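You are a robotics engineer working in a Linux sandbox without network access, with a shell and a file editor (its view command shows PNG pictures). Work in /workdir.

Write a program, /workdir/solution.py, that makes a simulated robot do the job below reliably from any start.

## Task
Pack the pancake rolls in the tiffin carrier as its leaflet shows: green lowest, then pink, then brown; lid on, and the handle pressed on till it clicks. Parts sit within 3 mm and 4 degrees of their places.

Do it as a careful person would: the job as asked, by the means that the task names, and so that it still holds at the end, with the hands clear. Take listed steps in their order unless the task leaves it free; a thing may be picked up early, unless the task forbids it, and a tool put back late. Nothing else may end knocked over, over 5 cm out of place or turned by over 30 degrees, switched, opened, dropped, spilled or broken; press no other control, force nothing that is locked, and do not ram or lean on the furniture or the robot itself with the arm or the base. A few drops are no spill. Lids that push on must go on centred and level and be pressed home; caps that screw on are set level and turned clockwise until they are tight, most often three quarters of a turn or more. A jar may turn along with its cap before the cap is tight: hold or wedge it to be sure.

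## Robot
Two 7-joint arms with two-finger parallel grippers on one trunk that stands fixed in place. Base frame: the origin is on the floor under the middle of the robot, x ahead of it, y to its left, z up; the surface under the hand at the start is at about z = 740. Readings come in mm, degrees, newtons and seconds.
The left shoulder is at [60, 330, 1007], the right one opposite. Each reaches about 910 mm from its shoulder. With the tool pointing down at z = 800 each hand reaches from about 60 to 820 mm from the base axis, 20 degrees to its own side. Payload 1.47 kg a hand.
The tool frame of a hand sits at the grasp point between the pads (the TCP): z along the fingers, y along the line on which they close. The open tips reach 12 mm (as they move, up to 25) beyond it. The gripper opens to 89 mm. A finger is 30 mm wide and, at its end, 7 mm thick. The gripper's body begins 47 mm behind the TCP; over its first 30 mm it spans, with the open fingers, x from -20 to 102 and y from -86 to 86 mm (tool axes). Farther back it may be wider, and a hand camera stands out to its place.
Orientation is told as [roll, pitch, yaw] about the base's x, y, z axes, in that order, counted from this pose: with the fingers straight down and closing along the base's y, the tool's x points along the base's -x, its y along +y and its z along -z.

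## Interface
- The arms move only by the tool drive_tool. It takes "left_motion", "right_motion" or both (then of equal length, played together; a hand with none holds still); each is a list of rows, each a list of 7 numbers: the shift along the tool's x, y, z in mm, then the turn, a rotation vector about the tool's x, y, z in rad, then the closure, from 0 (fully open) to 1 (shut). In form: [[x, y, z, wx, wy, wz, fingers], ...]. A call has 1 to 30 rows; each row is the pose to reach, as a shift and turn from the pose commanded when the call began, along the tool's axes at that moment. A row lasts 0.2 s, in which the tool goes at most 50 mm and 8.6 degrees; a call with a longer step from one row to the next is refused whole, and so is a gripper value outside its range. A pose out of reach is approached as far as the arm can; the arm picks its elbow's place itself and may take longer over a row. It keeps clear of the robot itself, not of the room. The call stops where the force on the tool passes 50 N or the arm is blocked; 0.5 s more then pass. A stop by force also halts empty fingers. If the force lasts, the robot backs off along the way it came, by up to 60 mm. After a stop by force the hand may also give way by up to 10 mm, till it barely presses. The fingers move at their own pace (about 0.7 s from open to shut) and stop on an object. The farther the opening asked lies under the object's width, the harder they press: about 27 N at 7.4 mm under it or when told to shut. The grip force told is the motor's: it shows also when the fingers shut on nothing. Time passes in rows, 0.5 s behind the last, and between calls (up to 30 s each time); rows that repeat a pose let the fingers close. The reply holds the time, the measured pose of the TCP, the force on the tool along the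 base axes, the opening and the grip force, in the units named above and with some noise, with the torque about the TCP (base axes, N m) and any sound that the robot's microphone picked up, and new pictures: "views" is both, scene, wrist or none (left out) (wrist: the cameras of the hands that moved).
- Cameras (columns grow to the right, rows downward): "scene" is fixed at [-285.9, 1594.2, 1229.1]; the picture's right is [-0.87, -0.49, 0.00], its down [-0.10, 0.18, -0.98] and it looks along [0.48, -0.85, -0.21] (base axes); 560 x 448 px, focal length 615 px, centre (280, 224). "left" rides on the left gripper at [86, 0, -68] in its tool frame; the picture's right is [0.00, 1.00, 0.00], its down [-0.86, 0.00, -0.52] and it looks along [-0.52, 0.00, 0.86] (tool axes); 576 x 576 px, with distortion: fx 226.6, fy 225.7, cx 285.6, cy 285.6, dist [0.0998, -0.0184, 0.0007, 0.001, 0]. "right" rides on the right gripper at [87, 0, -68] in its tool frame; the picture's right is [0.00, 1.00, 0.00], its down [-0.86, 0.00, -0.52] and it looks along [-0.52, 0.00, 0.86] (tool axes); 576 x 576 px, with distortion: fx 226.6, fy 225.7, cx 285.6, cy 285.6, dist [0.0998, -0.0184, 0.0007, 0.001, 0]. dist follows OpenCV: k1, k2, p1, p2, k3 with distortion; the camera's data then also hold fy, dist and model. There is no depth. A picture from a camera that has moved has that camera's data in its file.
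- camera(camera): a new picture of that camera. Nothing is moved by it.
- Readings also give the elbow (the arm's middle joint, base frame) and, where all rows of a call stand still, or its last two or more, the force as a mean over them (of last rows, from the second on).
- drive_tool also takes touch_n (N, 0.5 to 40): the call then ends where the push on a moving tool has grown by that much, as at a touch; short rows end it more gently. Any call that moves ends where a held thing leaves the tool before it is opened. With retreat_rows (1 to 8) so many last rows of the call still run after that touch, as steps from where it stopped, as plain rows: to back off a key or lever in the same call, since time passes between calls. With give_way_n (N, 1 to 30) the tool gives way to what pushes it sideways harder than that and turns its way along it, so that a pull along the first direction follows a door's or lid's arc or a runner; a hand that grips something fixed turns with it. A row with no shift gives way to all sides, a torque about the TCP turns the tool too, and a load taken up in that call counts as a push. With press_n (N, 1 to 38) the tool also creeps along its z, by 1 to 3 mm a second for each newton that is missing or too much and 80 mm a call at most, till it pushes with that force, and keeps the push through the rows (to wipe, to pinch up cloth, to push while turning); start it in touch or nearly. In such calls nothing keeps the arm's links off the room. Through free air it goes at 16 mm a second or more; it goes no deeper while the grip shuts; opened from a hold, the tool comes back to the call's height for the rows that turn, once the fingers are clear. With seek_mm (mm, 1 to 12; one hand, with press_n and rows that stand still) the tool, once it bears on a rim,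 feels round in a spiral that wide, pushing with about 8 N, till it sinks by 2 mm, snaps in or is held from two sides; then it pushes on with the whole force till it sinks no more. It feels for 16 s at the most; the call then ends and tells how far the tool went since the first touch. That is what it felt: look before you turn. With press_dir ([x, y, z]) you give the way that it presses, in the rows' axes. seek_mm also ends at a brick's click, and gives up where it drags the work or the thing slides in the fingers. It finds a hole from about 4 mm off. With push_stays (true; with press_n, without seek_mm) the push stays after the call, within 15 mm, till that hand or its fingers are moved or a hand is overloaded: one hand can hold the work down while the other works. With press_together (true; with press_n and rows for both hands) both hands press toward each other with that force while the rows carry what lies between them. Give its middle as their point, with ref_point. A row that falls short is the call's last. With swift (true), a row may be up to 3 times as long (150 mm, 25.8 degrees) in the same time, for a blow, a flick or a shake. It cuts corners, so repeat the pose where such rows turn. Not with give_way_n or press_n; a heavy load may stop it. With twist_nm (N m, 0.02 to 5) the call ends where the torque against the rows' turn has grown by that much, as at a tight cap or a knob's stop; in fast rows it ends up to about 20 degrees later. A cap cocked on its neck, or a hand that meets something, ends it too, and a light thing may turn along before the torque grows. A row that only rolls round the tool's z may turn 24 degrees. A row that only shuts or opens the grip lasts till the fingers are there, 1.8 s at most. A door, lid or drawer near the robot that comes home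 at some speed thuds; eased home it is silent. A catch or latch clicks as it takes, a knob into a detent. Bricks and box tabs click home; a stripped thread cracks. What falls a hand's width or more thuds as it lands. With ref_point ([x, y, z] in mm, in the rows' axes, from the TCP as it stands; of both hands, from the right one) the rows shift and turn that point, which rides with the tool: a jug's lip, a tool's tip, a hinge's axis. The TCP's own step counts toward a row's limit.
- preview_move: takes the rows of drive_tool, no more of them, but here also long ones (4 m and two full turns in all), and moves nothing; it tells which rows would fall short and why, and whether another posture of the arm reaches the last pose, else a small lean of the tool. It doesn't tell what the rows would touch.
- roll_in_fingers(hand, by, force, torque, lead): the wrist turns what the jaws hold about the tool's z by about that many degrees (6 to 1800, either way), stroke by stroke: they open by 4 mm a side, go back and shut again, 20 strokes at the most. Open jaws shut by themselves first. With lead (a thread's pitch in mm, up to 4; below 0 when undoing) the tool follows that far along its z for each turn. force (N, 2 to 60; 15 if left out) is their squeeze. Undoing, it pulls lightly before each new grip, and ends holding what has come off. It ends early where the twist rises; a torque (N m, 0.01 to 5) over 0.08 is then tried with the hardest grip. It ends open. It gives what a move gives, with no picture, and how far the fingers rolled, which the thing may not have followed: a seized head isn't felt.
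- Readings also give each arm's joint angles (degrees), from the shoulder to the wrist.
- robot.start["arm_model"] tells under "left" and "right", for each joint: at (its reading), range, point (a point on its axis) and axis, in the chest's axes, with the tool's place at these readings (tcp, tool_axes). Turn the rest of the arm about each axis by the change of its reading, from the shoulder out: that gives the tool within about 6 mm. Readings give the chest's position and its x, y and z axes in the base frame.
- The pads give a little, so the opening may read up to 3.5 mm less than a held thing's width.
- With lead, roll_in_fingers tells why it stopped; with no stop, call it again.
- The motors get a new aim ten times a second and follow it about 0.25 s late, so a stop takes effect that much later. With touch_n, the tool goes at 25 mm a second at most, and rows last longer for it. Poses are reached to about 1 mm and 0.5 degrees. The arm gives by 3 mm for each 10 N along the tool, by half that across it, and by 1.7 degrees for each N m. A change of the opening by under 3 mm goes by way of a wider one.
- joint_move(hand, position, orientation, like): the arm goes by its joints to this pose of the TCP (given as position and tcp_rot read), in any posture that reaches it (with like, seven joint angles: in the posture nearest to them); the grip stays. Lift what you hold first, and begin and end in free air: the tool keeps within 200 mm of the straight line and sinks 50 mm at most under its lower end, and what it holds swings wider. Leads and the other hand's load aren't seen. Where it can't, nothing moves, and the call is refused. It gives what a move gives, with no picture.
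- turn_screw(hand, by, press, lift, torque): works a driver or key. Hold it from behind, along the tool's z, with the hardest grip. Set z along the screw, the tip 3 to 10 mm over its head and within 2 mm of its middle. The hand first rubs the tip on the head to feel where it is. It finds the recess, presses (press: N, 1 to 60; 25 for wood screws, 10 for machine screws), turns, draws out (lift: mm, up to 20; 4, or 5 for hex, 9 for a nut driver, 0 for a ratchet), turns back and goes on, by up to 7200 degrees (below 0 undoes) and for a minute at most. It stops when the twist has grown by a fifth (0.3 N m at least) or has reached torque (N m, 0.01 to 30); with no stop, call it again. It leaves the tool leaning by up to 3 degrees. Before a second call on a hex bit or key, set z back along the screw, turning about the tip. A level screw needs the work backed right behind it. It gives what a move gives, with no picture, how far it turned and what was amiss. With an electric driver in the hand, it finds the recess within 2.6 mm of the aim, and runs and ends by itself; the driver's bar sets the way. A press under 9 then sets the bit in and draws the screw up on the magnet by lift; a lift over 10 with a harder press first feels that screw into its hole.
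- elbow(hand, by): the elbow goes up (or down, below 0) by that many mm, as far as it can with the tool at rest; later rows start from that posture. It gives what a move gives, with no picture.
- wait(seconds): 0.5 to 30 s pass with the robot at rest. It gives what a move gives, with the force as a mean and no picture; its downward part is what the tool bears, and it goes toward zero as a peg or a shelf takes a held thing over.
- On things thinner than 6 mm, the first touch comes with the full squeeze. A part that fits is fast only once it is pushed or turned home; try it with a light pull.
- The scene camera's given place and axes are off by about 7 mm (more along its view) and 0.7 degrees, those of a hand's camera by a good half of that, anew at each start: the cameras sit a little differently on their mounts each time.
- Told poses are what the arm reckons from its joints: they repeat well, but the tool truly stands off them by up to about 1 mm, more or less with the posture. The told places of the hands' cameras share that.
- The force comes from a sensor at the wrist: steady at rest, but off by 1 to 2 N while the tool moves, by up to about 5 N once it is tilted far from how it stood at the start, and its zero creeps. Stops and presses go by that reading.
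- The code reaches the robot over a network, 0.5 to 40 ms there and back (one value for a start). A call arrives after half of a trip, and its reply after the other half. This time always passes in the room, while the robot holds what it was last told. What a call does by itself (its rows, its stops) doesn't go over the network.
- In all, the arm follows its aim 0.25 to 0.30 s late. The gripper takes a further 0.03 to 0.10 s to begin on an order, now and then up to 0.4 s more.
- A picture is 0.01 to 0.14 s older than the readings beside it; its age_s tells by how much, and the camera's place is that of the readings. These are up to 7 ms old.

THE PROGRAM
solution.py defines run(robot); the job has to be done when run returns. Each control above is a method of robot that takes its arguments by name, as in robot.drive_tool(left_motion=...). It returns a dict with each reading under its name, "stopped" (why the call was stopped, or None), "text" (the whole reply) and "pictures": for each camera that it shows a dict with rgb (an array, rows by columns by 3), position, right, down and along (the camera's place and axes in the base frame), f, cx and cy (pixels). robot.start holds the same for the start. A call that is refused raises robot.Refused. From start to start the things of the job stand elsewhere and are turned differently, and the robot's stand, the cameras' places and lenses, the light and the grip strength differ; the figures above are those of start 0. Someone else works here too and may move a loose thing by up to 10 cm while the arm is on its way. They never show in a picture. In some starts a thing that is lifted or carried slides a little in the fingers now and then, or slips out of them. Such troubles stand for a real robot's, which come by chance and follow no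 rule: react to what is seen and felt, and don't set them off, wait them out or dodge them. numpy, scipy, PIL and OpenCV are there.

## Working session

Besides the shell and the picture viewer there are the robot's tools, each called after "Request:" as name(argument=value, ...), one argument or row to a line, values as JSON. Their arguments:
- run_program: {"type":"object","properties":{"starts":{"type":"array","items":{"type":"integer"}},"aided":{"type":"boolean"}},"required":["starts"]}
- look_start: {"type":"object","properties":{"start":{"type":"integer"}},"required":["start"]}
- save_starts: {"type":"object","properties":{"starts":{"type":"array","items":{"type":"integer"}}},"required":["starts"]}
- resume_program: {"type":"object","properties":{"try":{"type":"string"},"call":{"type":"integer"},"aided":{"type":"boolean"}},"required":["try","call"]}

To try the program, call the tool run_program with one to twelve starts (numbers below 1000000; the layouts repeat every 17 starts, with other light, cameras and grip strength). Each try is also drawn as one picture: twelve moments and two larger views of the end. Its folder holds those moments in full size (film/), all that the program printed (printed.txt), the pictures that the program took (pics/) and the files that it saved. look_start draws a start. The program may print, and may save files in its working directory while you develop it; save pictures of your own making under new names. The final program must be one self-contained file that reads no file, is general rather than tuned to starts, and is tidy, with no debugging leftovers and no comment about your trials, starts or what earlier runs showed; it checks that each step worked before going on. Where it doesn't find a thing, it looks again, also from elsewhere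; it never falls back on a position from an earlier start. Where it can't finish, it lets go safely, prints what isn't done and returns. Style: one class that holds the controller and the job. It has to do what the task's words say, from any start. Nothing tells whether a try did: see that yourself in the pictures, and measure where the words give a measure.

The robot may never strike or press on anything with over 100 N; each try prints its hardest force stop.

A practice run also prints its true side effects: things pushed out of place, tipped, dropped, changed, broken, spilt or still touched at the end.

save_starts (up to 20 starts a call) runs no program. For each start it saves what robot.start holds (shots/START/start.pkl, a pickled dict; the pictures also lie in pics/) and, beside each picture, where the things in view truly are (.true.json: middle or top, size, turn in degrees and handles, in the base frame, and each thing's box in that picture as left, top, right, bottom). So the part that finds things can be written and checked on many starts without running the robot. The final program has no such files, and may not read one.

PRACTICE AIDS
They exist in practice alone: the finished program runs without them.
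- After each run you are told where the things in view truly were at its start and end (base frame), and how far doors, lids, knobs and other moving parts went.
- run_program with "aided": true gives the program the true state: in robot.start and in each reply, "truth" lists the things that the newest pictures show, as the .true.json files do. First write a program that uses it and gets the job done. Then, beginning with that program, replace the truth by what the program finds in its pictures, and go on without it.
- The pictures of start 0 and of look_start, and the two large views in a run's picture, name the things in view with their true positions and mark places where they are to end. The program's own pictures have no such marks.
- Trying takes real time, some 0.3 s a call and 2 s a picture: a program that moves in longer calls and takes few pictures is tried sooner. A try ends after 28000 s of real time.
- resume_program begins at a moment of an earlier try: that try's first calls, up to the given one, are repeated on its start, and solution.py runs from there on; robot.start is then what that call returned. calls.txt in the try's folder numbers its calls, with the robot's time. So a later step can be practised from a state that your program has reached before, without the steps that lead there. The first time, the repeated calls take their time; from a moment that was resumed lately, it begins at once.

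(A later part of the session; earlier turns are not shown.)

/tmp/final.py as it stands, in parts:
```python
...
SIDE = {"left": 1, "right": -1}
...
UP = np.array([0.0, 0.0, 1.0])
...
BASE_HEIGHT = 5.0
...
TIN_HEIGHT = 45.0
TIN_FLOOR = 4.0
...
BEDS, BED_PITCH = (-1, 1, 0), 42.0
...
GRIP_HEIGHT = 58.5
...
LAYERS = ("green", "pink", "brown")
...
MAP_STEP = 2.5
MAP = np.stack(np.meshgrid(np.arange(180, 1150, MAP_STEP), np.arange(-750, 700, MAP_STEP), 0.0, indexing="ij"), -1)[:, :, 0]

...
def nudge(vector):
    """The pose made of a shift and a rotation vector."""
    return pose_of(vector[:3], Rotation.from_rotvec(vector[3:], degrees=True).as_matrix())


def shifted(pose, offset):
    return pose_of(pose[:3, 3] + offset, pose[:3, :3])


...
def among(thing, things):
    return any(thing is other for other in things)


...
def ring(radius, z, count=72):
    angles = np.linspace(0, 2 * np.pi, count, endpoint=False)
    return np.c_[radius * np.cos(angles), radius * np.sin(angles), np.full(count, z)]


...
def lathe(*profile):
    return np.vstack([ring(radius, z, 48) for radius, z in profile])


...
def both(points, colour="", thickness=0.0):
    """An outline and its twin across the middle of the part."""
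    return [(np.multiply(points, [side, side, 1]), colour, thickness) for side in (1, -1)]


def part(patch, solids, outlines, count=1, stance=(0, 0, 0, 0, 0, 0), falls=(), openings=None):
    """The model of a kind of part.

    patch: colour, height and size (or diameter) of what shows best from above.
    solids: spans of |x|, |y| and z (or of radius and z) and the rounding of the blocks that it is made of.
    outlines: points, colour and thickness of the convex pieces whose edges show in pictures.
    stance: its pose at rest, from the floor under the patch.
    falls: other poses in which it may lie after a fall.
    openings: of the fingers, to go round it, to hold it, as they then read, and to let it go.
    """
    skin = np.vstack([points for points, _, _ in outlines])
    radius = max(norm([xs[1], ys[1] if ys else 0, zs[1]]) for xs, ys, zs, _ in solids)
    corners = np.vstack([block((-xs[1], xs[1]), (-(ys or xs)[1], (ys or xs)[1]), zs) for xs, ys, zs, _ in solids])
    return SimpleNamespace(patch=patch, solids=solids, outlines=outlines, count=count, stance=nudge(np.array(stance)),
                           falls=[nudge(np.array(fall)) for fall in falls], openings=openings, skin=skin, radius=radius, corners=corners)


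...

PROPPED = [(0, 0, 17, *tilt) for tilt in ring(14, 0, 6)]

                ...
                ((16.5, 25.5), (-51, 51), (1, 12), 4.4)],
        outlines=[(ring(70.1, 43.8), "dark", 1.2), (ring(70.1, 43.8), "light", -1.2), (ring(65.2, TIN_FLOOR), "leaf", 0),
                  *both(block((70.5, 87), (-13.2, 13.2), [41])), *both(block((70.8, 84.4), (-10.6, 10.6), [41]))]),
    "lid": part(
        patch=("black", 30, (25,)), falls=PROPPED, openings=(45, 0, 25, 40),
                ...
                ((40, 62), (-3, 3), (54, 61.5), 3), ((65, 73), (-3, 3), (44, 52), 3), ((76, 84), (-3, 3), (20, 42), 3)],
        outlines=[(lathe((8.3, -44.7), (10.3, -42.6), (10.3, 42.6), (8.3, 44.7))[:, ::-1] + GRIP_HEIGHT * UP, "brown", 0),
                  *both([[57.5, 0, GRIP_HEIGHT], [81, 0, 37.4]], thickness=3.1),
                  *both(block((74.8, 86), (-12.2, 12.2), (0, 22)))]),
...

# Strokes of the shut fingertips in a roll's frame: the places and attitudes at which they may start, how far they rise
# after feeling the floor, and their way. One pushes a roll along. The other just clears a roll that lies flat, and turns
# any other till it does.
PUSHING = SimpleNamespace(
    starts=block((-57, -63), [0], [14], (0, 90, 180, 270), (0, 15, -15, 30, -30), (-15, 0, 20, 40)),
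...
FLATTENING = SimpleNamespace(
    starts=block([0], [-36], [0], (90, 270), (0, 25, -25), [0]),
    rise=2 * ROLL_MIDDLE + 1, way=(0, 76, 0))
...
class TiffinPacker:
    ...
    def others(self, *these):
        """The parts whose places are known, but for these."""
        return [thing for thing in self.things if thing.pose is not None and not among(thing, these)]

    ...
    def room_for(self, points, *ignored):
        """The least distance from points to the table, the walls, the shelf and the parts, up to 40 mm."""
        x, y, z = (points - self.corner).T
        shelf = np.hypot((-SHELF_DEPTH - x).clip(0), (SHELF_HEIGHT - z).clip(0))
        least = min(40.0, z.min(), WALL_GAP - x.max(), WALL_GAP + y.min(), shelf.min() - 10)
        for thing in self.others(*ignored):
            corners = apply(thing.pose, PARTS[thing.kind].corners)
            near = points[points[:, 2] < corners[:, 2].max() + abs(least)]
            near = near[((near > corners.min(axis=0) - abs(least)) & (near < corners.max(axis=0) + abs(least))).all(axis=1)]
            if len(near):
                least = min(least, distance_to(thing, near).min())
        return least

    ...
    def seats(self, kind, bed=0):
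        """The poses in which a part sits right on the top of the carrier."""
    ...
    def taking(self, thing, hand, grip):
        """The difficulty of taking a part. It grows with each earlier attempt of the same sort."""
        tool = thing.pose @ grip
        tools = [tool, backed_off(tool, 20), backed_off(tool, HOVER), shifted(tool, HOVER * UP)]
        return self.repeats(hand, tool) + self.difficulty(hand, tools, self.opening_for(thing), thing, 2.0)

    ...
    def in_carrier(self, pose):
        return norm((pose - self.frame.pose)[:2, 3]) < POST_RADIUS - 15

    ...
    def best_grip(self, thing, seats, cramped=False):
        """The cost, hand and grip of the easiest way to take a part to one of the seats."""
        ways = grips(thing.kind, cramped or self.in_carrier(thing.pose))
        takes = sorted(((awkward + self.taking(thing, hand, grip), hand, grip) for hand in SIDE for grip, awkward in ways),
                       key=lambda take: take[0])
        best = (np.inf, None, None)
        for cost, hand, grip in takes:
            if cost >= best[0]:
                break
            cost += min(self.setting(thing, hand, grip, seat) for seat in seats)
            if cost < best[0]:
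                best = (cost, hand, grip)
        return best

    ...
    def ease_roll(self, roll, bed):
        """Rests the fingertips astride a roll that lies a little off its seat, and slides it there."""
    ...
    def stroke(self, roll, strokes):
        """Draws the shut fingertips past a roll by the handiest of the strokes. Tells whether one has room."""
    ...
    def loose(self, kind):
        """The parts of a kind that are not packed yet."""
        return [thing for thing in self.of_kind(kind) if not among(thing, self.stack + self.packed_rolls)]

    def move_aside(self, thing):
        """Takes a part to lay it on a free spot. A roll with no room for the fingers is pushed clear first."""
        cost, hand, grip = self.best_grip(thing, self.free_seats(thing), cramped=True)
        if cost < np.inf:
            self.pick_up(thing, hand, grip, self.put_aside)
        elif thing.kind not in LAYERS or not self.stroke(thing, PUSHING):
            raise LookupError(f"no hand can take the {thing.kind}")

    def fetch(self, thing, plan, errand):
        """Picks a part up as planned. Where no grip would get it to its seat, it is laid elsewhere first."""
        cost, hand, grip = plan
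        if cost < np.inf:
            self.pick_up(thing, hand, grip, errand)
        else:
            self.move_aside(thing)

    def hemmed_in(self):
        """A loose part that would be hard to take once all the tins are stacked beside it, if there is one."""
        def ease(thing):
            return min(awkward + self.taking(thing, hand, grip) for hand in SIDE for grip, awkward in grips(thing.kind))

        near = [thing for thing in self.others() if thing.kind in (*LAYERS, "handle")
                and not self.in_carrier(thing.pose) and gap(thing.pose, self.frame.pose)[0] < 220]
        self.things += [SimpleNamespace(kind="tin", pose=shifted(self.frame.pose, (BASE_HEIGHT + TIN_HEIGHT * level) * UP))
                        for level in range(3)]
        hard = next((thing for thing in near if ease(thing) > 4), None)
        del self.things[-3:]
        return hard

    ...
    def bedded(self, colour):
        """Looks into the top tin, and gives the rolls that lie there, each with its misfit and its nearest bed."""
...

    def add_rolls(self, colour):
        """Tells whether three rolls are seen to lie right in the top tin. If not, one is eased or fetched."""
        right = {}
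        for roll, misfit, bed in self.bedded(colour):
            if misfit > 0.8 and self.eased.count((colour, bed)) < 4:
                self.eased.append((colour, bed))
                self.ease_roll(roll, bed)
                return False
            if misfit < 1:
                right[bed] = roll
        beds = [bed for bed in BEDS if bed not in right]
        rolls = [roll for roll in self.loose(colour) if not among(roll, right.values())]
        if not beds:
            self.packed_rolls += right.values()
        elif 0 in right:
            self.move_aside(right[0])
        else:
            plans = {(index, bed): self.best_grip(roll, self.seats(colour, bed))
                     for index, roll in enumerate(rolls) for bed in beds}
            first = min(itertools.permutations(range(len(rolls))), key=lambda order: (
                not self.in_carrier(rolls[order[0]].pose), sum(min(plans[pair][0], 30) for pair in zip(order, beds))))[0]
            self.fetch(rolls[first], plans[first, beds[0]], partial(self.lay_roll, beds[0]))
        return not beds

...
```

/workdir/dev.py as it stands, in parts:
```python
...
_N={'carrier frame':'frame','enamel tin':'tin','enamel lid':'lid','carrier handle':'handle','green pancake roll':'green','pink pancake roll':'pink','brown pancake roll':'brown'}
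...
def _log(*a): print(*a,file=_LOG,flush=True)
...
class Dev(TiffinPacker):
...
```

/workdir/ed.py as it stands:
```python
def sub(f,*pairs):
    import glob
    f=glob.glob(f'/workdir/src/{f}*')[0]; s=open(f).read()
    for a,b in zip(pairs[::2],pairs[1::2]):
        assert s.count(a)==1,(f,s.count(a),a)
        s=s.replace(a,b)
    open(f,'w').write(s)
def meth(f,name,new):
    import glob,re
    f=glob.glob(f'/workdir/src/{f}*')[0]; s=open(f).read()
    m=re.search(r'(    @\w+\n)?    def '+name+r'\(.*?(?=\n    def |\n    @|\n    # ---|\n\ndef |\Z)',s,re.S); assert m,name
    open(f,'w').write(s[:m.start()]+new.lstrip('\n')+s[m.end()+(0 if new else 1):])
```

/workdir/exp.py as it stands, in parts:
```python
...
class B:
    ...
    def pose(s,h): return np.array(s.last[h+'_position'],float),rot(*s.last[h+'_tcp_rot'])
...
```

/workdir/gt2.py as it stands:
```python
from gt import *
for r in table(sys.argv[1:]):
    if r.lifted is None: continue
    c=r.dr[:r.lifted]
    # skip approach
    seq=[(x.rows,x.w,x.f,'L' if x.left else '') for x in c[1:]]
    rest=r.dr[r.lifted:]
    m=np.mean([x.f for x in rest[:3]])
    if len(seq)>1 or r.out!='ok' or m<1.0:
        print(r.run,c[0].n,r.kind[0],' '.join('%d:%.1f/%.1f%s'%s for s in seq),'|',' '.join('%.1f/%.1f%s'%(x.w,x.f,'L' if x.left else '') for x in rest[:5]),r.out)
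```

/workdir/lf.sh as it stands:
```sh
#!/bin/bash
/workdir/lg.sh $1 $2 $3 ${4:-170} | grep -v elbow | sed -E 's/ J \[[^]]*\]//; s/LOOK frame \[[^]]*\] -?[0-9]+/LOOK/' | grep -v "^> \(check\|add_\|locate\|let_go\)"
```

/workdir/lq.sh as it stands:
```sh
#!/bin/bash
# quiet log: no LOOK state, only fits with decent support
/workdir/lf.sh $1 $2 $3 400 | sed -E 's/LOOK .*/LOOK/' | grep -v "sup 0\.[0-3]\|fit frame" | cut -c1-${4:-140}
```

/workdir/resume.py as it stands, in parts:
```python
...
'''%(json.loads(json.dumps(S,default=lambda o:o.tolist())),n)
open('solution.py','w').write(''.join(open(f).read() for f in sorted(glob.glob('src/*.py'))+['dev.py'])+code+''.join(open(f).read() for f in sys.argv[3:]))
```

```bash
cd /workdir && ./lq.sh 031_start24 205 280 170 | grep -v "^   fit\|misfit" | cut -c1-150 | head -70; python gt2.py '031_start29' '031_start30'
```

```text
 #205 t396 l 15 {4} [588.7 112.4 844.2] [0.7 11.6 88.7] F [-0.3 0.3 -1.4] w 5.6 24.3 
 #206 t398 l 9 {3} [589.1 112.5 836.2] [0.9 12.1 89] F [-0.4 0.3 -0.9] w 5.6 24.7 ['TOUCH9']
 #207 t400 l 2 [589.4 112.7 836] [0.5 11.9 89] F [-0.4 0.1 0] w 15.8 0.2 
 #208 t401 l 6 [589.7 121.1 875.2] [0.5 11.9 89] F [-0.1 0 -0.2] w 15.8 0.0 
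 #210 t404 l 7 [657 177.7 967.1] [0.6 11.9 89] F [-0.1 0.3 0.3] w 15.8 0.0 
 #211 LOOK
 fit tin [211] sup 0.71 [657.1 106.8 790.6] -90.4 moved 1.0 1.0 err [-0.9 -0.2 1.1] yaw -0.4 tilt 0.1/0
 fit tin [211] sup 0.71 [657.1 106.8 790.6] -90.4 moved 1.0 1.0 err [-0.9 -0.2 1.1] yaw -0.4 tilt 0.1/0
> complete pink 
 #212 t406 l 2 [657.2 176.3 967.2] [0.5 11.9 88.9] F [-0.3 0.3 0] w 15.8 0.0 
 #213 LOOK
 fit tin [213] sup 0.70 [657.3 106.8 790.6] -90.5 moved 0.2 0.1 err [-0.7 -0.2 1.1] yaw -0.5 tilt 0.1/0
 fit tin [213] sup 0.70 [657.3 106.8 790.6] -90.5 moved 0.2 0.1 err [-0.7 -0.2 1.1] yaw -0.5 tilt 0.1/0
> pick_up pink right [792.6 -223.9 778.2 -84.2 -18 25]
 #214 t414 l 15 [339.8 359.8 1047.9] [0.2 -0.1 -179.8] F [-0.2 0.1 0.1] w 15.8 0.1 
 #215 t419 r 15 [745.6 -211.2 971] [-17.9 22.3 94] F [0.2 0.3 0.3] w 35.3 0.1 
 #217 t422 r 2 [774.4 -199.3 965.8] [-20.3 23.7 87.5] F [0.3 0.3 0.3] w 35.3 0.0 
 #219 t429 r 7 {3} [772.7 -199.6 829.4] [-19.8 23.9 87.6] F [0.4 0.3 0.5] w 35.3 0.0 
 #220 LOOK
 fit pink [220] sup 0.88 [800.7 -225.3 756.4] -84.2 moved 0.9 0.0 err [-0.3 0.7 0.4] yaw -0.2 tilt 0.0/0
 #221 t432 r 14 {3} [793.1 -223.2 778] [-19.5 23.5 87.8] F [0.2 -0.1 0.8] w 35.3 0.0 
 #222 t434 r 2 [793 -223.3 778] [-19.4 23.5 87.8] F [0.3 0 0.2] w 25.1 1.8 
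 #223 t436 r 6 [793.6 -223.7 827.9] [-19.7 23.8 87.3] F [0.6 -0.2 0.2] w 24.4 0.0 
> lay_roll -1 
 #224 LOOK
 #225 t437 r 1 [793.4 -223.7 827.5] [-19.7 23.8 87.3] F [0.5 -0.2 0.2] w 24.4 0.1 ['stopped in row 1 (right hand): the held thing left the tool; the c
 #226 t437 r 1 [793.4 -223.7 827.6] [-19.7 23.8 87.3] F [0.5 -0.2 0.1] w 24.4 0.0 
 #227 t438 r 1 [793.4 -223.7 827.6] [-19.7 23.8 87.3] F [0.6 0 0] w 24.4 0.1 
> search pink 
 #228 t442 r 14 [758.3 -187.4 986.6] [0.3 20 138.1] F [0.6 0.1 0] w 24.4 0.1 
 #229 LOOK
 fit pink [229] sup 0.88 [806.1 -211.5 756.1] -86.6 moved 1.8 3.4 err [0.1 0.5 -1.9] yaw 0.4 tilt 0.0/39
 #231 t445 r 5 [673.6 -114 968.8] [0.2 20 138] F [0.3 -0.1 0.5] w 24.4 0.1 
 #232 LOOK
 fit pink [229, 232] sup 0.88 [805.9 -211.6 758.2] -86.8 moved 2.1 2.0 
!! check_load RuntimeError('the pink has left the hand')
 #233 t448 r 9 [601.3 120.1 967.2] [0.2 20 166.1] F [0.3 -0.2 0.5] w 24.4 0.0 
 #234 LOOK
 fit tin [234] sup 0.90 [657.5 108 789.7] -90.2 moved 1.6 0.3 err [-0.5 1 0.2] yaw -0.2 tilt 0.1/0
> pick_up pink right [671.8 -203.1 777.7 1.9 -15 25]
 #236 t456 r 4 [620.5 -16 966.5] [-6.4 22 170.1] F [0.4 0 0.7] w 36.3 0.1 
 #238 t459 r 4 [637 -151.2 965.7] [-13.1 23.6 173.2] F [-0.3 -0.2 0.5] w 36.3 0.0 
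 #240 t461 r 3 [646.7 -218.1 964.4] [-16.5 24.2 175.1] F [-0.1 -0.2 0.4] w 36.3 0.1 
 #241 t467 r 7 {3} [645.8 -218.5 830.6] [-16.4 24.1 175.1] F [0.2 0 0.6] w 36.3 0.0 
 #242 LOOK
 fit pink [242] sup 0.96 [674.8 -197.6 756.7] -178.2 moved 0.5 0.0 err [-0.2 0.4 0.7] yaw -0.2 tilt 0.0/0
 still_there pink True [0.49, 0.5]
 #243 t471 r 14 {3} [671.8 -202.7 777.5] [-16.4 24.1 174.7] F [0.2 -0.1 0.2] w 36.3 0.1 
 #244 t472 r 2 [671.8 -202.7 777.6] [-16.4 24.1 174.7] F [0 0.1 0.1] w 24.4 1.8 
 #245 t474 r 6 [672 -204 827.5] [-16.8 23.8 175] F [-0.1 0.1 -0.2] w 24.4 2.1 
> lay_roll -1 
 #246 LOOK
 fit pink [246] sup 0.65 [675.5 -198.1 805.8] -178.0 moved 0.6 1.3 err [0.5 -0.1 -0.2] yaw 0.0 tilt 1.6/1
 fit pink [246] sup 0.64 [675.5 -198.1 805.8] -178.0 moved 0.6 1.3 err [0.5 -0.1 -0.2] yaw 0.0 tilt 1.6/1
 #247 t478 r 16 [550.8 134.4 971.9] [-16.5 25.5 173] F [-0.1 -0.3 -0.6] w 24.4 1.8 
 #248 LOOK
 fit tin [248] sup 0.84 [657.4 107.8 789.6] -90.2 moved 0.3 0.1 err [-0.6 0.8 0.1] yaw -0.2 tilt 0.1/0
 #250 t481 r 4 [654.2 131.5 965] [-16.5 25 172.8] F [-0.1 0 -0.3] w 24.4 1.9 
 #251 t485 r 5 {3} [653 133 878.3] [-16.8 25.4 172.7] F [0.1 -0.2 0] w 24.4 1.9 
 #252 LOOK
 fit pink [252] sup 0.62 [657.2 138.7 856.6] 179.7 moved 0.2 0.2 err [0.2 -0.3 -0.4] yaw 0.7 tilt 0.2/2
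 fit pink [252] sup 0.59 [657.2 138.7 856.6] 179.7 moved 0.2 0.2 err [0.2 -0.3 -0.4] yaw 0.7 tilt 0.2/2
 fit tin [252, 248] sup 0.84 [657.4 107.9 789.6] -90.2 moved 0.1 0.1 err [-0.6 0.9 0.1] yaw -0.2 tilt 0.1/0
 #253 t490 r 13 {2} [653.6 142.5 835.1] [-16.4 25.7 172.9] F [-0.2 0.1 -0.3] w 24.4 2.5 
 #254 t491 r 2 [653.6 142.5 835] [-16.4 25.7 172.9] F [-0.3 0.1 0] w 29.0 0.1 
 #255 t493 r 6 [635.5 133.1 869.6] [-16.4 25.7 172.9] F [0 -0.3 0.1] w 29.0 0.2 
 #256 t495 r 7 [600.2 107.5 968] [-0.3 20 180] F [0.3 -0.1 0.3] w 29.0 0.1 
 #257 LOOK
 fit tin [257] sup 0.87 [657.5 108 789.8] -90.1 moved 0.2 0.1 err [-0.6 1 0.3] yaw -0.1 tilt 0.1/0
 fit pink [257] sup 0.96 [657.7 149.7 805.8] 178.9 moved 0.3 0.9 err [-0.3 0.7 -0.2] yaw -0.1 tilt 0.0/0
031_start29 125 g 2:25.1/1.3L 2:25.1/1.5 | 25.1/1.4 25.1/1.2 25.1/1.3 25.1/0.8 25.1/1.0 ok
031_start29 145 g 2:25.5/1.3 | 25.5/0.7 25.5/1.1 25.5/1.1 25.5/1.1 25.5/0.5 ok
031_start29 206 p 2:25.5/1.0 | 25.5/0.3 25.5/0.8 25.5/0.8 25.5/1.0 25.5/1.6 ok
031_start29 251 p 2:25.5/1.8 | 25.1/0.0 25.1/0.0 25.1/0.1 25.1/0.0 lost
031_start29 273 p 2:25.5/0.1 1:25.5/0.2 1:25.5/1.0 1:25.5/0.0 2:36.5/0.1 2:24.7/0.5 1:24.7/0.9 1:24.7/1.1 1:24.7/0.8 | 24.7/1.4 24.7/1.4 24.7/1.1 24.7/0.7 24.7/1.0 ok
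031_start29 366 b 2:25.1/0.0L 2:25.1/0.3 1:25.1/0.0 1:25.1/0.3 1:25.1/0.6 2:36.1/0.0 2:25.1/0.6 1:25.1/0.1 1:25.1/0.2 1:25.1/0.3 2:36.1/0.1 2:24.3/0.8 1:24.3/0.9 1:24.3/0.3 1:24.3/0.4 | 24.3/0.3 23.9/0.4 24.3/0.4 23.9/0.3 24.3/0.3 ok
031_start29 408 b 2:25.5/1.0L 2:25.5/0.8 1:25.5/0.7 1:25.5/1.2 1:25.5/1.3 | 25.1/1.0 24.7/0.1 24.7/0.1 24.7/0.0 24.7/0.1 lost
031_start30 112 g 2:25.2/0.1L 2:25.2/0.3 1:25.2/0.5 1:25.2/0.3 1:25.2/0.3 2:36.4/0.1 2:25.2/0.0 1:25.2/0.2 1:25.2/0.1 1:25.2/0.1 2:36.4/0.0 2:24.5/0.4 1:24.5/0.2 1:24.5/0.4 1:24.5/0.5 2:35.7/0.1 2:24.1/0.3 1:24.1/0.9 1:24.1/0.2 1:24.1/0.5 2:35.7/0.0 2:23.1/0.9 1:23.1/1.2 | 23.1/0.8 23.1/1.4 23.1/1.0 23.1/1.2 23.1/0.7 ok
031_start30 298 g 2:25.2/0.6L 2:25.2/0.3 1:25.2/0.3 1:25.2/0.7 1:25.2/0.5 2:36.0/0.0 2:23.5/1.6 | 23.5/1.4 23.5/1.8 23.5/1.5 23.5/1.5 23.5/1.8 ok
031_start30 323 g 2:25.2/0.1L 2:25.2/0.0 1:25.2/0.1 1:25.2/0.5 1:25.2/0.2 2:36.0/0.1 2:25.2/0.1 1:25.2/0.0 1:25.2/0.1 1:25.2/0.0 2:36.0/0.0 2:24.8/1.0 | 24.5/0.5 24.8/1.2 24.8/0.8 24.8/1.3 24.1/0.1 lost
031_start30 368 g 2:25.2/0.4 1:25.2/1.0 1:25.2/0.5 1:25.2/0.2 | 24.8/0.0 24.8/0.1 24.8/0.0 24.8/0.0 lost
031_start30 417 g 2:25.2/0.2 1:25.2/0.2 1:25.2/0.2 1:25.2/0.0 2:29.2/0.1 2:25.2/0.0 1:25.2/0.1 1:25.2/0.0 1:25.2/0.0 2:29.2/0.1 2:24.5/0.4 1:24.5/0.3 1:24.5/0.3 1:24.5/0.0 2:29.6/0.2 2:24.1/0.8 1:24.1/0.9 1:24.1/1.0 1:24.1/1.0 | 24.1/0.6 24.1/0.5 24.1/0.6 24.1/0.7 24.1/0.7 ok
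031_start30 496 p 2:25.2/1.2 | 25.2/0.4L 25.2/0.7 25.2/1.0 25.2/1.4 25.2/0.6 ok
031_start30 539 p 2:25.2/0.4L 2:25.2/0.0 1:25.2/0.5 1:25.2/0.8 1:25.2/0.3 2:36.0/0.1 2:25.2/0.3 1:25.2/0.2 1:25.2/0.4 1:25.2/0.3 2:36.0/0.1 2:24.5/0.3 1:24.5/0.9 1:24.5/1.1 1:24.5/0.4 | 24.5/1.4 24.5/1.2 24.5/1.2 24.8/1.1 24.8/1.2 ok
031_start30 621 p 2:24.8/2.1 | 24.8/0.0L 24.8/0.1 24.8/0.1 24.8/0.1 lost
031_start30 640 p 2:25.5/1.3 | 25.2/0.6L 25.2/0.5 25.2/0.3 25.2/1.1 25.2/0.5 ok
031_start30 675 p 2:25.2/0.9 1:25.2/1.2 | 25.2/2.0 25.2/1.2 25.5/1.3 25.5/1.3 25.5/0.7 ok
031_start30 725 b 2:24.8/1.9 | 24.8/1.9 24.8/1.6 25.5/0.0L 25.5/0.0 25.5/0.0 lost
031_start30 831 b 2:25.5/0.3 1:25.5/1.1 1:25.5/1.2 1:25.5/1.4 | 25.5/0.5L 25.5/1.0 25.2/0.7 25.2/0.0 25.2/0.2 ok
031_start30 863 b 2:24.8/0.1L 2:25.5/0.9 1:25.5/1.1 | 25.2/1.0 24.8/0.1 24.8/0.1 24.8/0.0 24.8/0.1 lost
031_start30 911 b 2:25.2/0.0 1:25.2/0.6 1:25.2/0.9 1:25.2/0.0 2:36.0/0.0 2:25.2/0.6 1:25.2/0.1 1:25.2/0.9 1:25.2/0.7 | 25.2/0.1 25.2/0.1 25.2/0.1 25.2/0.1 lost
031_start30 970 b 2:25.2/0.5 1:25.2/0.2 1:25.2/0.2 1:25.2/0.1 2:36.0/0.0 2:25.2/0.4 1:25.2/0.4 1:25.2/0.4 1:25.2/0.7 2:36.4/0.0 2:24.5/0.6 1:24.5/0.3 1:24.5/0.3 1:24.5/0.6 2:35.7/0.1 2:24.1/1.2 | 24.1/1.8 24.1/0.7 24.1/1.3 24.1/1.0 24.1/1.7 ok
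```

```bash
cd /workdir && ./lq.sh 031_start24 258 280 170 | grep -v "fit tin\|misfit" | cut -c1-130 | head -30; ./lq.sh 031_start29 483 502 170 | grep -v "fit tin\|misfit" | cut -c1-130 | head -30;  ./lq.sh 041_start28 223 275 170 | grep -v "fit tin\|misfit" | cut -c1-130 | head -50
```

```text
 #258 t501 r 16 [788.1 -240.4 966.3] [16.7 23.9 -79.6] F [-0.2 0.3 -0.1] w 36.3 0.0 
 #260 t508 r 7 {3} [787.7 -241 829.6] [16.6 23.9 -80.1] F [-0.1 0.1 -0.1] w 36.3 0.1 
 #261 LOOK
 fit pink [261] sup 0.77 [806.3 -211.3 756.1] -86.5 moved 0.5 0.3 err [0.3 0.7 -1.9] yaw 0.5 tilt 0.0/39
 #262 t512 r 14 {3} [800.5 -215.2 777.6] [16.4 24.4 -79.7] F [-0.3 0.3 0.2] w 36.3 0.1 
 #263 t513 r 2 [800.5 -215.2 777.7] [16.4 24.4 -79.7] F [-0.3 0.2 0] w 25.1 2.0 
 #264 t515 r 6 [800.7 -214.6 827.5] [16.3 24 -79.6] F [-0.4 0.3 -0.4] w 25.1 2.3 
> lay_roll 1 
 #265 LOOK
 fit pink [265] sup 0.44 [806.1 -211.4 806.2] -86.4 moved 0.3 2.9 err [0.1 0.6 -1.8] yaw -0.4 tilt 3.0/38
 fit pink [265] sup 0.56 [806.2 -211.4 806.5] -86.4 moved 0.5 0.8 err [0.2 0.6 -1.5] yaw -0.4 tilt 0.9/38
 #266 t519 r 15 [588.2 10.4 972] [16.7 24.7 -158.5] F [0.2 0.1 -0.2] w 25.1 2.2 
 #268 t521 r 3 [550.1 53 973.5] [16.6 24.9 -173.2] F [0.5 0 -0.4] w 25.1 1.6 
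 #269 LOOK
 #271 t524 r 5 [654.1 83.1 965.7] [16.5 24.9 -173.2] F [-0.1 0.5 -0.1] w 25.1 2.2 
 #272 t529 r 5 {3} [654 83.1 876.5] [16.5 24.9 -173.2] F [0.3 -0.3 -0.3] w 25.1 2.5 
 #273 LOOK
 fit pink [273] sup 0.56 [657.1 77.3 856.1] 179.9 moved 0.6 1.1 err [0.1 -0.7 -0.9] yaw -0.1 tilt 1.1/38
 fit pink [273] sup 0.52 [657 77.4 855.8] 179.9 moved 0.3 0.2 err [0 -0.6 -1.2] yaw -0.1 tilt 0.2/38
 #274 t533 r 13 {2} [653.6 74.1 834.8] [16.6 26 -173.2] F [-0.1 0.1 0] w 25.1 1.8 
 #275 t535 r 2 [653.9 73.3 834.9] [16.6 26 -173.2] F [-0.1 0.3 0.4] w 28.7 0.1 
 #276 t536 r 5 [635.8 83.2 869.5] [16.6 26 -173.2] F [0.3 -0.1 0.1] w 28.7 0.0 
 #277 t538 r 7 [600 108.3 968.1] [0.1 20 179.4] F [0.1 0.3 0.4] w 28.7 0.0 
 #278 LOOK
 fit pink [278] sup 0.97 [657.8 67 805.7] -178.7 moved 1.3 1.4 err [-0.2 1 -2.3] yaw 0.3 tilt 0.0/39
 fit pink [278] sup 0.96 [657.9 149.5 806] 178.8 moved 0.3 0.1 err [-0.1 0.5 -0] yaw -0.2 tilt 0.0/0
> pick_up pink right [362.6 -106.6 773 -55 0 19]
 #279 t542 r 11 [351.6 -90.4 959.6] [0.1 18.7 125.3] F [0.2 0.3 -0.1] w 36.0 0.1 
 #280 t548 r 7 {3} [351.6 -91.2 829.4] [0.1 19.1 124.8] F [0 0 0.4] w 36.0 0.1 
 #483 t851 r 5 [374.2 -262.9 1013.3] [0.3 3.8 149.2] F [1.1 -0.4 0] w 36.1 0.2 
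 #485 t855 r 9 [428.8 -107.8 959.2] [0.1 10 99.7] F [1.2 -0.2 0.2] w 36.1 0.1 
 #486 t861 r 7 {3} [428.9 -107.5 832.4] [-0.3 9.9 99.7] F [1.1 -0.1 0.3] w 36.1 0.1 
 #487 LOOK
 fit brown [487] sup 0.85 [431.5 -120.8 752] -79.9 moved 1.2 0.6 err [1.5 1.2 -2] yaw 1.1 tilt 0.0/40
 #488 t864 r 14 {3} [430.7 -117.3 773.4] [-0.2 10 99.7] F [1.1 -0.2 0] w 36.1 0.1 
 #489 t865 r 2 [430.8 -117.3 773.5] [0.3 10.1 99.8] F [0.9 -0.1 0.3] w 25.5 1.9 
 #490 t867 r 6 [430.3 -117.1 824.2] [-0.3 9.9 100.2] F [1.1 -0.1 -0.2] w 25.8 1.6 
> lay_roll 0 
 #491 LOOK
 fit brown [491] sup 0.52 [430.9 -119.9 802.7] -79.7 moved 0.9 1.9 err [-0.1 1.1 -1.3] yaw 0.3 tilt 2.0/39
 fit brown [491] sup 0.50 [430.9 -120.2 802.3] -79.8 moved 0.7 0.5 err [-0.1 0.8 -1.7] yaw 0.2 tilt 0.5/39
 #492 t872 r 20 [456.6 70.2 980.7] [0.3 34.9 180] F [1.1 0.2 -0.9] w 25.8 1.3 
 #493 LOOK
 #494 t875 r 6 [606.5 70.1 965.9] [-0.1 11.9 179.7] F [1.3 -0.1 -0.6] w 25.8 2.0 
 #495 t877 r 3 {3} [605.9 69.9 922.2] [-0.1 11.9 179.7] F [1.1 -0.2 -0.2] w 25.8 1.7 
 #496 LOOK
 fit brown [496] sup 0.81 [610.3 69.8 900.9] -0.3 moved 0.8 2.6 err [0.3 -0.2 -1.1] yaw -0.3 tilt 2.6/39
 #497 t882 r 14 {2} [604.7 70.3 875.4] [0.1 14.3 -179.7] F [1 -0.1 -0.1] w 25.5 1.4 
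 #498 t883 r 2 [604.6 70.2 875.5] [0.1 14.3 -179.7] F [1.1 0 0.7] w 29.6 0.1 
 #499 t884 r 6 [594.6 69.3 914.3] [0 14.4 -179.7] F [1.1 -0.2 -0.2] w 29.6 0.1 
 #500 t886 r 5 [543.1 70.5 967.3] [0 14.4 -179.7] F [1.1 -0.1 -0.2] w 29.6 0.1 
 #501 LOOK
 fit brown [501] sup 0.87 [609.6 28.3 851.8] -179.5 moved 2.5 0.0 err [0.6 0.3 0.8] yaw -0.5 tilt 0.0/0
 fit brown [501] sup 0.68 [610.8 110.6 851.4] 179.8 moved 2.7 0.0 err [0.8 -0.4 0.4] yaw -0.2 tilt 0.0/1
 fit brown [501] sup 0.71 [610.8 110.6 851.4] 179.7 moved 2.7 0.1 err [0.8 -0.4 0.4] yaw -0.3 tilt 0.0/1
 fit brown [501] sup 0.87 [610.8 69.5 851.3] -1.9 moved 1.2 1.9 err [0.8 -0.5 -1.7] yaw -1.9 tilt 0.0/40
> complete lid 
 #502 t888 r 2 [543.6 69.8 967.1] [0 14.3 -179.7] F [0.9 0.2 -0.1] w 29.6 0.1 
 #224 t430 l 12 [339.2 359.3 1046.6] [-0.2 0.4 -179.9] F [0.2 -0.1 -0.1] w 24.8 0.0 
 #225 t431 r 5 [397.9 -261.5 983] [-17.7 0.1 -161.5] F [-0.1 -0.7 0.3] w 0.0 20.5 
 #227 t434 r 3 [420.4 -223.3 957.1] [-25 -0.2 -153.8] F [0.1 -0.8 0.6] w 0.0 20.2 
 #229 t441 r 7 {3} [420.2 -222.1 824.2] [-25 -0.2 -153.8] F [0.2 -0.6 0.7] w 0.0 20.5 
 #230 LOOK
 #231 t444 r 13 {3} [420.7 -222.7 767.8] [-24.9 0.2 -153.8] F [0.2 -0.7 0.8] w 0.0 20.6 
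 #232 t445 r 3 [420.7 -222.7 767.9] [-25 0.2 -153.8] F [0.2 -0.8 0.8] w 0.0 21.1 
 #233 t446 r 3 [420.7 -222.7 767] [-24.9 0.2 -153.8] F [0.3 -0.6 0.5] w 0.0 21.3 
 #234 t447 r 3 [420.7 -222.7 767] [-24.9 0.2 -153.8] F [0.4 -0.6 0.5] w 0.0 20.9 
 #235 t448 r 3 [420.7 -222.5 766] [-24.9 0.2 -153.8] F [0.2 -0.6 0.6] w 0.0 20.9 
 #236 t450 r 3 [420.6 -222.7 765] [-24.9 0.2 -153.8] F [0.4 -0.7 0.7] w 0.0 21.0 
 #237 t451 r 3 [420.6 -222.7 765] [-24.9 0.2 -153.8] F [0.3 -0.6 0.7] w 0.0 20.3 
 #238 t452 r 3 [420.8 -222.5 764.1] [-24.9 0.2 -153.8] F [0.2 -0.9 0.8] w 0.0 20.6 
 #239 t453 r 3 [420.8 -222.5 764.1] [-24.9 0.2 -153.8] F [0.4 -1.1 1] w 0.0 20.2 
 #240 t454 r 3 [420.9 -222.5 764] [-25 0.2 -153.8] F [-0.6 -0.6 3.6] w 0.0 20.3 
 #241 t456 r 4 [420.5 -223 787.4] [-25 0.2 -153.8] F [0.4 -0.7 0.6] w 0.0 20.9 
 #242 t461 r 27 {5} [352.2 -256 788.1] [-25 0.2 -153.8] F [-0.1 -0.5 1.3] w 0.0 20.5 
 #243 t463 r 4 [352.2 -256.4 817.6] [-24.9 0.2 -153.8] F [0 -0.5 0.6] w 0.0 20.9 
> search brown 
 #244 t466 r 15 [360.9 -283.5 987] [0 19.9 -113.1] F [0.3 -0.3 0.5] w 0.0 20.9 
 #245 LOOK
 fit brown [245] sup 0.96 [362.7 -239.6 752] -66.4 moved 0.4 3.6 err [-1.3 1.4 -0] yaw -0.4 tilt 0.0/0
 #246 t469 r 4 [430 -352.2 967] [-0.1 19.9 -113.2] F [0 0 0.5] w 0.0 21.2 
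 #247 LOOK
 fit brown [245, 247] sup 0.96 [362.6 -239.5 751.3] -66.3 moved 0.7 0.5 
@ stroke (0, 76, 0) True ([364.0, -241.0, 752.0], 114.0, 0)
> stroke brown 
 #249 t473 r 12 [399.4 -233.7 957.7] [-25.1 0 -156.3] F [0.1 -0.8 0.5] w 0.0 20.5 
 #251 t480 r 7 {3} [400.1 -233.8 824.6] [-25.2 0 -156.2] F [0.2 -0.9 0.7] w 0.0 20.8 
 #252 LOOK
 #253 t483 r 13 {3} [399.5 -234.4 767.7] [-24.7 0 -156.2] F [-0.1 -0.9 0.8] w 0.0 20.4 
 #254 t484 r 3 [399.5 -234.2 767.8] [-24.7 0 -156.2] F [0 -0.8 0.6] w 0.0 20.5 
 #255 t485 r 3 [399.8 -234.2 766.7] [-24.7 0 -156.2] F [0.5 -0.7 0.6] w 0.0 20.4 
 #256 t486 r 3 [399.7 -234.2 766.8] [-24.7 0 -156.2] F [0.3 -0.8 0.6] w 0.0 21.0 
 #257 t488 r 3 [399.6 -234.1 765.7] [-24.7 0 -156.2] F [0.2 -0.7 0.6] w 0.0 20.5 
 #258 t489 r 3 [399.2 -235.8 765.7] [-24.7 0 -156.2] F [0.3 -0.2 0.4] w 0.0 20.6 
 #259 t490 r 3 [399.6 -233.9 764.9] [-24.7 0 -156.2] F [0.3 -0.9 0.7] w 0.0 20.9 
 #260 t491 r 3 [399.6 -234 764] [-24.7 0 -156.2] F [-0.2 -0.4 2.1] w 0.0 20.6 
 #261 t492 r 4 [399.3 -233.8 784.9] [-24.7 0 -156.3] F [0.3 -0.6 0.7] w 0.0 20.9 
 #262 t495 r 13 {5} [368.6 -247.4 785.6] [-24.7 0 -156.2] F [0.2 -0.8 0.7] w 0.0 20.2 
 #263 t497 r 4 [368.9 -247.7 816] [-24.7 0 -156.2] F [0.7 -0.8 0.4] w 0.0 20.9 
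> search brown 
 #265 t501 r 16 [339.3 -292.1 986.1] [0.2 20 -113.4] F [0.3 -0.5 0.3] w 0.0 20.7 
 #266 LOOK
 fit brown [266] sup 0.96 [341.1 -248.7 752] -65.4 moved 1.6 4.6 err [-0.9 1.3 -0] yaw -0.4 tilt 0.0/0
 #267 t504 r 4 [408.6 -362.1 967.3] [0 20 -113.5] F [0.2 0.2 0.5] w 0.0 20.9 
 #268 LOOK
 fit brown [266, 268] sup 0.96 [341.1 -248.5 752.4] -65.3 moved 0.5 0.6 
@ stroke (0, 33, 0) True ([342.0, -250.0, 752.0], 115.0, 0)
> stroke brown 
```

```bash
cd /workdir && python - <<'EOF'
from ed import *
sub('10','''MAP = np.stack(np.meshgrid(np.arange(180, 1150, MAP_STEP), np.arange(-750, 700, MAP_STEP), 0.0, indexing="ij"), -1)[:, :, 0]''',
'''MAP = np.moveaxis(np.mgrid[180:1150:MAP_STEP, -750:700:MAP_STEP, 0:1][..., 0], 0, -1)''')
sub('20','''    return SimpleNamespace(patch=patch, solids=solids, outlines=outlines, count=count, stance=nudge(np.array(stance)),
                           falls=[nudge(np.array(fall)) for fall in falls], openings=openings, skin=skin, radius=radius, corners=corners)
''','''    return SimpleNamespace(patch=patch, solids=solids, outlines=outlines, count=count, openings=openings, skin=skin,
                           radius=radius, corners=corners, stance=nudge(stance), falls=[nudge(fall) for fall in falls])
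''','''        outlines=[(ring(70.1, 43.8), "dark", 1.2), (ring(70.1, 43.8), "light", -1.2), (ring(65.2, TIN_FLOOR), "leaf", 0),
''','''        outlines=[(ring(70.1, 43.8), "dark", 1.2), (ring(70.1, 43.8), "light", -1.2),
                  (ring(65.2, TIN_FLOOR), "leaf", 0),
''','''(lathe((8.3, -44.7), (10.3, -42.6), (10.3, 42.6), (8.3, 44.7))[:, ::-1] + GRIP_HEIGHT * UP, "brown", 0),
                  *both([[57.5''','''(WOODEN_GRIP, "brown", 0), *both([[57.5''',
'''PROPPED = [''','''WOODEN_GRIP = lathe((8.3, -44.7), (10.3, -42.6), (10.3, 42.6), (8.3, 44.7))[:, ::-1] + GRIP_HEIGHT * UP
PROPPED = [''',
'''# Strokes of the shut fingertips in a roll's frame: the places and attitudes at which they may start, how far they rise
# after feeling the floor, and their way. One pushes a roll along. The other just clears a roll that lies flat, and turns
# any other till it does.
''','''# Strokes of the shut fingertips in a roll's frame: the places and attitudes at which they may start, how far they rise
# after feeling the floor, and their way. One pushes a roll along. The other grazes its top, to turn it till it lies
# flat.
''')
sub('30','''            near = points[points[:, 2] < corners[:, 2].max() + abs(least)]
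            near = near[((near > corners.min(axis=0) - abs(least)) & (near < corners.max(axis=0) + abs(least))).all(axis=1)]
''','''            low, high = corners.min(axis=0) - abs(least), corners.max(axis=0) + abs(least)
            near = points[points[:, 2] < high[2]]
            near = near[((near > low) & (near < high)).all(axis=1)]
''')
sub('70','''        takes = sorted(((awkward + self.taking(thing, hand, grip), hand, grip) for hand in SIDE for grip, awkward in ways),
                       key=lambda take: take[0])
        best = (np.inf, None, None)
        for cost, hand, grip in takes:
''','''        takes = [(awkward + self.taking(thing, hand, grip), hand, grip) for hand in SIDE for grip, awkward in ways]
        best = (np.inf, None, None)
        for cost, hand, grip in sorted(takes, key=lambda take: take[0]):
''')
sub('80','''        self.things += [SimpleNamespace(kind="tin", pose=shifted(self.frame.pose, (BASE_HEIGHT + TIN_HEIGHT * level) * UP))
                        for level in range(3)]
''','''        heights = BASE_HEIGHT + TIN_HEIGHT * np.arange(len(LAYERS))
        self.things += [SimpleNamespace(kind="tin", pose=shifted(self.frame.pose, height * UP)) for height in heights]
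''','del self.things[-3:]','del self.things[-len(heights):]')
meth('80','add_rolls','''
    def fetch_roll(self, rolls, beds):
        """Fetches a roll for the first of the beds, chosen so that the others are easy to fill with the rest."""
        def cost(order):
            return not self.in_carrier(rolls[order[0]].pose), sum(min(plans[pair][0], 30) for pair in zip(order, beds))

        plans = {(index, bed): self.best_grip(roll, self.seats(roll.kind, bed))
                 for index, roll in enumerate(rolls) for bed in beds}
        first = min(itertools.permutations(range(len(rolls))), key=cost)[0]
        self.fetch(rolls[first], plans[first, beds[0]], partial(self.lay_roll, beds[0]))

    def add_rolls(self, colour):
        """Tells whether three rolls are seen to lie right in the top tin. If not, one is eased or fetched."""
        right = {}
        for roll, misfit, bed in self.bedded(colour):
            if misfit > 0.8 and self.eased.count((colour, bed)) < 4:
                self.eased.append((colour, bed))
                self.ease_roll(roll, bed)
                return False
            if misfit < 1:
                right[bed] = roll
        beds = [bed for bed in BEDS if bed not in right]
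        if not beds:
            self.packed_rolls += right.values()
        elif 0 in right:
            self.move_aside(right[0])
        else:
            self.fetch_roll([roll for roll in self.loose(colour) if not among(roll, right.values())], beds)
        return not beds
''')
import glob
for f in sorted(glob.glob('src/*.py')):
    s=open(f).read().strip('\n')+'\n'
    n=int(f[4:6])
    s={10:'',20:'\n\n',30:'\n\n'}.get(n,'\n')+s
    open(f,'w').write(s)
EOF
cat src/*.py > /tmp/final.py; awk 'length>120{print FILENAME":"FNR": "$0}' src/*.py; python - <<'EOF'
import re,numpy as np
s=open('/tmp/final.py').read(); print([m.start() for m in re.finditer(r'\n\n\n\n|\n\n\n ',s)])
exec(s)
M=np.stack(np.meshgrid(np.arange(180, 1150, MAP_STEP), np.arange(-750, 700, MAP_STEP), 0.0, indexing="ij"), -1)[:, :, 0]
print(MAP.shape,M.shape,abs(MAP-M).max(),MAP.flags['C_CONTIGUOUS'])
EOF
cat extra.py x3.py | head -40
```

```text
[]
(388, 580, 3) (388, 580, 3) 0.0 False
def extra(p):
    p.work_with('left')
    for pos,az,t in (([560,250,1050],0,60),([620,200,1130],-20,70),([560,120,960],-10,60)):
        p.move(pose_of(pos,attitude(az,0,t))); p.look()
    p.park()

def tstate(p,roll):
    c=[t for t in p.robot.truth if _N.get(t['name'])==roll.kind]
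    t=min(c,key=lambda t:norm(t['centre']-roll.pose[:3,3])); return t['centre'],t['yaw'],t['tilt']
_st=Dev.stroke
def _stroke(p,roll,s):
    r=_st(p,roll,s); _log('@ stroke',s.way,r,tstate(p,roll) if r else ''); return r
Dev.stroke=_stroke
def before(p):
    roll=min([t for t in p.others() if t.kind in LAYERS],key=lambda t:norm(t.pose[:2,3]-XY))
    p.stroke(roll,FLATTENING)
    for d in (33,41,48,55):
        p.attempts={h:[] for h in SIDE}
        p.stroke(roll,SimpleNamespace(way=(0,d,0),rise=22,starts=FLATTENING.starts))
        p.stroke(roll,FLATTENING)
    raise LookupError('x')
XY=[384,-230]
```

```bash
cd /workdir && python - <<'EOF'
from ed import *
sub('10','np.moveaxis(np.mgrid[180:1150:MAP_STEP, -750:700:MAP_STEP, 0:1][..., 0], 0, -1)','np.stack(np.mgrid[180:1150:MAP_STEP, -750:700:MAP_STEP, 0:1][..., 0], axis=-1)')
EOF
cat > x4.py <<'EOF'

def tstate(p,roll):
    c=[t for t in p.robot.truth if _N.get(t['name'])==roll.kind]
    t=min(c,key=lambda t:norm(t['centre']-roll.pose[:3,3])); return t['centre'],t['yaw'],t['tilt']
_st=Dev.stroke
def _stroke(p,roll,s):
    r=_st(p,roll,s); _log('@ stroke',s.way,r,tstate(p,roll) if r else ''); return r
Dev.stroke=_stroke
def before(p):
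    roll=min([t for t in p.others() if t.kind in LAYERS],key=lambda t:norm(t.pose[:2,3]-XY))
    for _ in range(3): p.stroke(roll,FLATTENING)
    raise LookupError('x')
XY=[806,-211]
EOF
python resume.py 031_start24 232 x4.py
```

```text
(no output)
```

Request:
resume_program(
  try="031_start24",
  call=232,
  aided=true,
)

```text
start 24: the program ran to its end; ended at 452 s after 6 calls; force stops 0; side effects: none; picture: runs/043_start24/film.png
truly, at the start (base frame, mm): carrier frame middle [657.0, 108.0, 830.0], turned -89.0 degrees; enamel tin middle [593.0, 330.0, 766.0], turned -135.0 degrees; green pancake roll middle [509.0, 108.0, 752.0], turned -101.0 degrees; green pancake roll middle [578.0, -394.0, 752.0], turned -95.0 degrees; green pancake roll middle [624.0, -128.0, 756.0], turned -122.0 degrees; enamel tin middle [593.0, 510.0, 766.0], turned -135.0 degrees; pink pancake roll middle [801.0, -226.0, 756.0], turned 96.0 degrees; pink pancake roll middle [365.0, -110.0, 752.0], turned 125.0 degrees; pink pancake roll middle [675.0, -198.0, 756.0], turned 2.0 degrees; enamel tin middle [767.0, 330.0, 766.0], turned -135.0 degrees; brown pancake roll middle [421.0, -8.0, 752.0], turned -70.0 degrees; brown pancake roll middle [607.0, -35.0, 756.0], turned -12.0 degrees; brown pancake roll middle [728.0, -288.0, 756.0], turned 152.0 degrees; enamel lid middle [767.0, 510.0, 762.0], turned -90.0 degrees; carrier handle middle [785.0, -77.0, 776.0], turned -76.0 degrees; red parts tray middle [680.0, 420.0, 746.0], turned -90.0 degrees
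truly, at the end (base frame, mm): carrier frame middle [657.0, 108.0, 830.0], turned -89.0 degrees; enamel tin middle [657.0, 109.0, 767.0], turned 90.0 degrees; green pancake roll middle [657.0, 108.0, 761.0], turned -180.0 degrees; green pancake roll middle [656.0, 151.0, 761.0], turned -179.0 degrees; enamel tin middle [658.0, 107.0, 812.0], turned 90.0 degrees; pink pancake roll middle [806.0, -212.0, 758.0], turned 93.0 degrees; pink pancake roll middle [365.0, -110.0, 752.0], turned 125.0 degrees; pink pancake roll middle [675.0, -198.0, 756.0], turned 2.0 degrees; enamel tin middle [767.0, 330.0, 766.0], turned -135.0 degrees; brown pancake roll middle [421.0, -8.0, 752.0], turned -70.0 degrees; brown pancake roll middle [607.0, -35.0, 756.0], turned -12.0 degrees; brown pancake roll middle [728.0, -288.0, 756.0], turned 152.0 degrees; enamel lid middle [767.0, 510.0, 762.0], turned -90.0 degrees; carrier handle middle [785.0, -77.0, 776.0], turned -76.0 degrees
Not done: tin, green, tin, pink, tin, brown, lid, handle (x).
```

```bash
cd /workdir; cut -c1-150 runs/043_start24/log.txt | head -20
```

```text
> stroke pink  
@ stroke (0, 76, 0) False 
> stroke pink  
@ stroke (0, 76, 0) False 
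> stroke pink  
@ stroke (0, 76, 0) False 
     #233 t446 drive r 2  [ 622.2 -152.4  980.5] [  0.   16.9 144.4] F [ 0.3 -0.2  0.2] w 24.4 0.0 J [ 59  20 -42  98   0  56  55] 
     #234 t448 elbow r 0 {'by': -23.346252164924998} [ 622.3 -152.4  980.7] [ -0.1  16.9 144.3] F [0.6 0.6 0.6] w 24.4 0.0 J [ 76  31 -66  97  17  58 
     #235 t449 drive r 2  [ 571.1 -189.8  993.1] [  0.3  14.2 151. ] F [ 0.3 -0.2  0.4] w 24.4 0.0 J [ 92  15 -79 111   6  55  41] 
     #236 t450 elbow r 0 {'by': -23.490413844623983} [ 571.3 -189.1  993. ] [  0.5  14.  151.2] F [ 0.5  0.5 -0.1] w 24.4 0.0 J [ 95  28 -87 110  22  
     #237 t452 drive r 10  [ 339.3 -359.8 1047. ] [   0.     0.1 -179.9] F [-0.1  0.2  0.1] w 24.4 0.1 J [ 136   45 -154  136   17   85  -26] 
END frame [657.0, 108.0] -89 gr(0.0,0.0,761|-1,0) gr(-43.0,-0.2,761|0,0) ti(-1.0,0.0,767|-1,0) ti(1.0,1.0,812|-1,0) [] calls 238 pics 0 t 452.2 cpu 0 
```

```bash
cd /workdir && sed -i 's/^    for _ in range(3): p.stroke(roll,FLATTENING)/    p.move_aside(roll); p.put_aside(); p.search(roll); _log("@ aside",tstate(p,roll))\n    for _ in range(3): p.stroke(roll,FLATTENING)/' x4.py && python resume.py 031_start24 232 x4.py
```

```text
(no output)
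```

Request:
resume_program(
  try="031_start24",
  call=232,
  aided=true,
)

```text
start 24: the program ran to its end; ended at 625 s after 104 calls; force stops 0; side effects: none; picture: runs/044_start24/film.png
truly, at the start (base frame, mm): carrier frame middle [657.0, 108.0, 830.0], turned -89.0 degrees; enamel tin middle [593.0, 330.0, 766.0], turned -135.0 degrees; green pancake roll middle [509.0, 108.0, 752.0], turned -101.0 degrees; green pancake roll middle [578.0, -394.0, 752.0], turned -95.0 degrees; green pancake roll middle [624.0, -128.0, 756.0], turned -122.0 degrees; enamel tin middle [593.0, 510.0, 766.0], turned -135.0 degrees; pink pancake roll middle [801.0, -226.0, 756.0], turned 96.0 degrees; pink pancake roll middle [365.0, -110.0, 752.0], turned 125.0 degrees; pink pancake roll middle [675.0, -198.0, 756.0], turned 2.0 degrees; enamel tin middle [767.0, 330.0, 766.0], turned -135.0 degrees; brown pancake roll middle [421.0, -8.0, 752.0], turned -70.0 degrees; brown pancake roll middle [607.0, -35.0, 756.0], turned -12.0 degrees; brown pancake roll middle [728.0, -288.0, 756.0], turned 152.0 degrees; enamel lid middle [767.0, 510.0, 762.0], turned -90.0 degrees; carrier handle middle [785.0, -77.0, 776.0], turned -76.0 degrees; red parts tray middle [680.0, 420.0, 746.0], turned -90.0 degrees
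truly, at the end (base frame, mm): carrier frame middle [657.0, 108.0, 830.0], turned -89.0 degrees; enamel tin middle [657.0, 109.0, 767.0], turned 90.0 degrees; enamel tin middle [658.0, 107.0, 812.0], turned 90.0 degrees; pink pancake roll middle [401.0, 106.0, 752.0], turned 122.0 degrees; pink pancake roll middle [365.0, -110.0, 752.0], turned 125.0 degrees; pink pancake roll middle [675.0, -198.0, 756.0], turned 2.0 degrees; enamel tin middle [767.0, 330.0, 766.0], turned -135.0 degrees; brown pancake roll middle [421.0, -8.0, 752.0], turned -70.0 degrees; brown pancake roll middle [607.0, -35.0, 756.0], turned -12.0 degrees; brown pancake roll middle [728.0, -288.0, 756.0], turned 152.0 degrees; enamel lid middle [767.0, 510.0, 762.0], turned -90.0 degrees; carrier handle middle [785.0, -77.0, 776.0], turned -76.0 degrees
Not done: tin, green, tin, pink, tin, brown, lid, handle (x).
```

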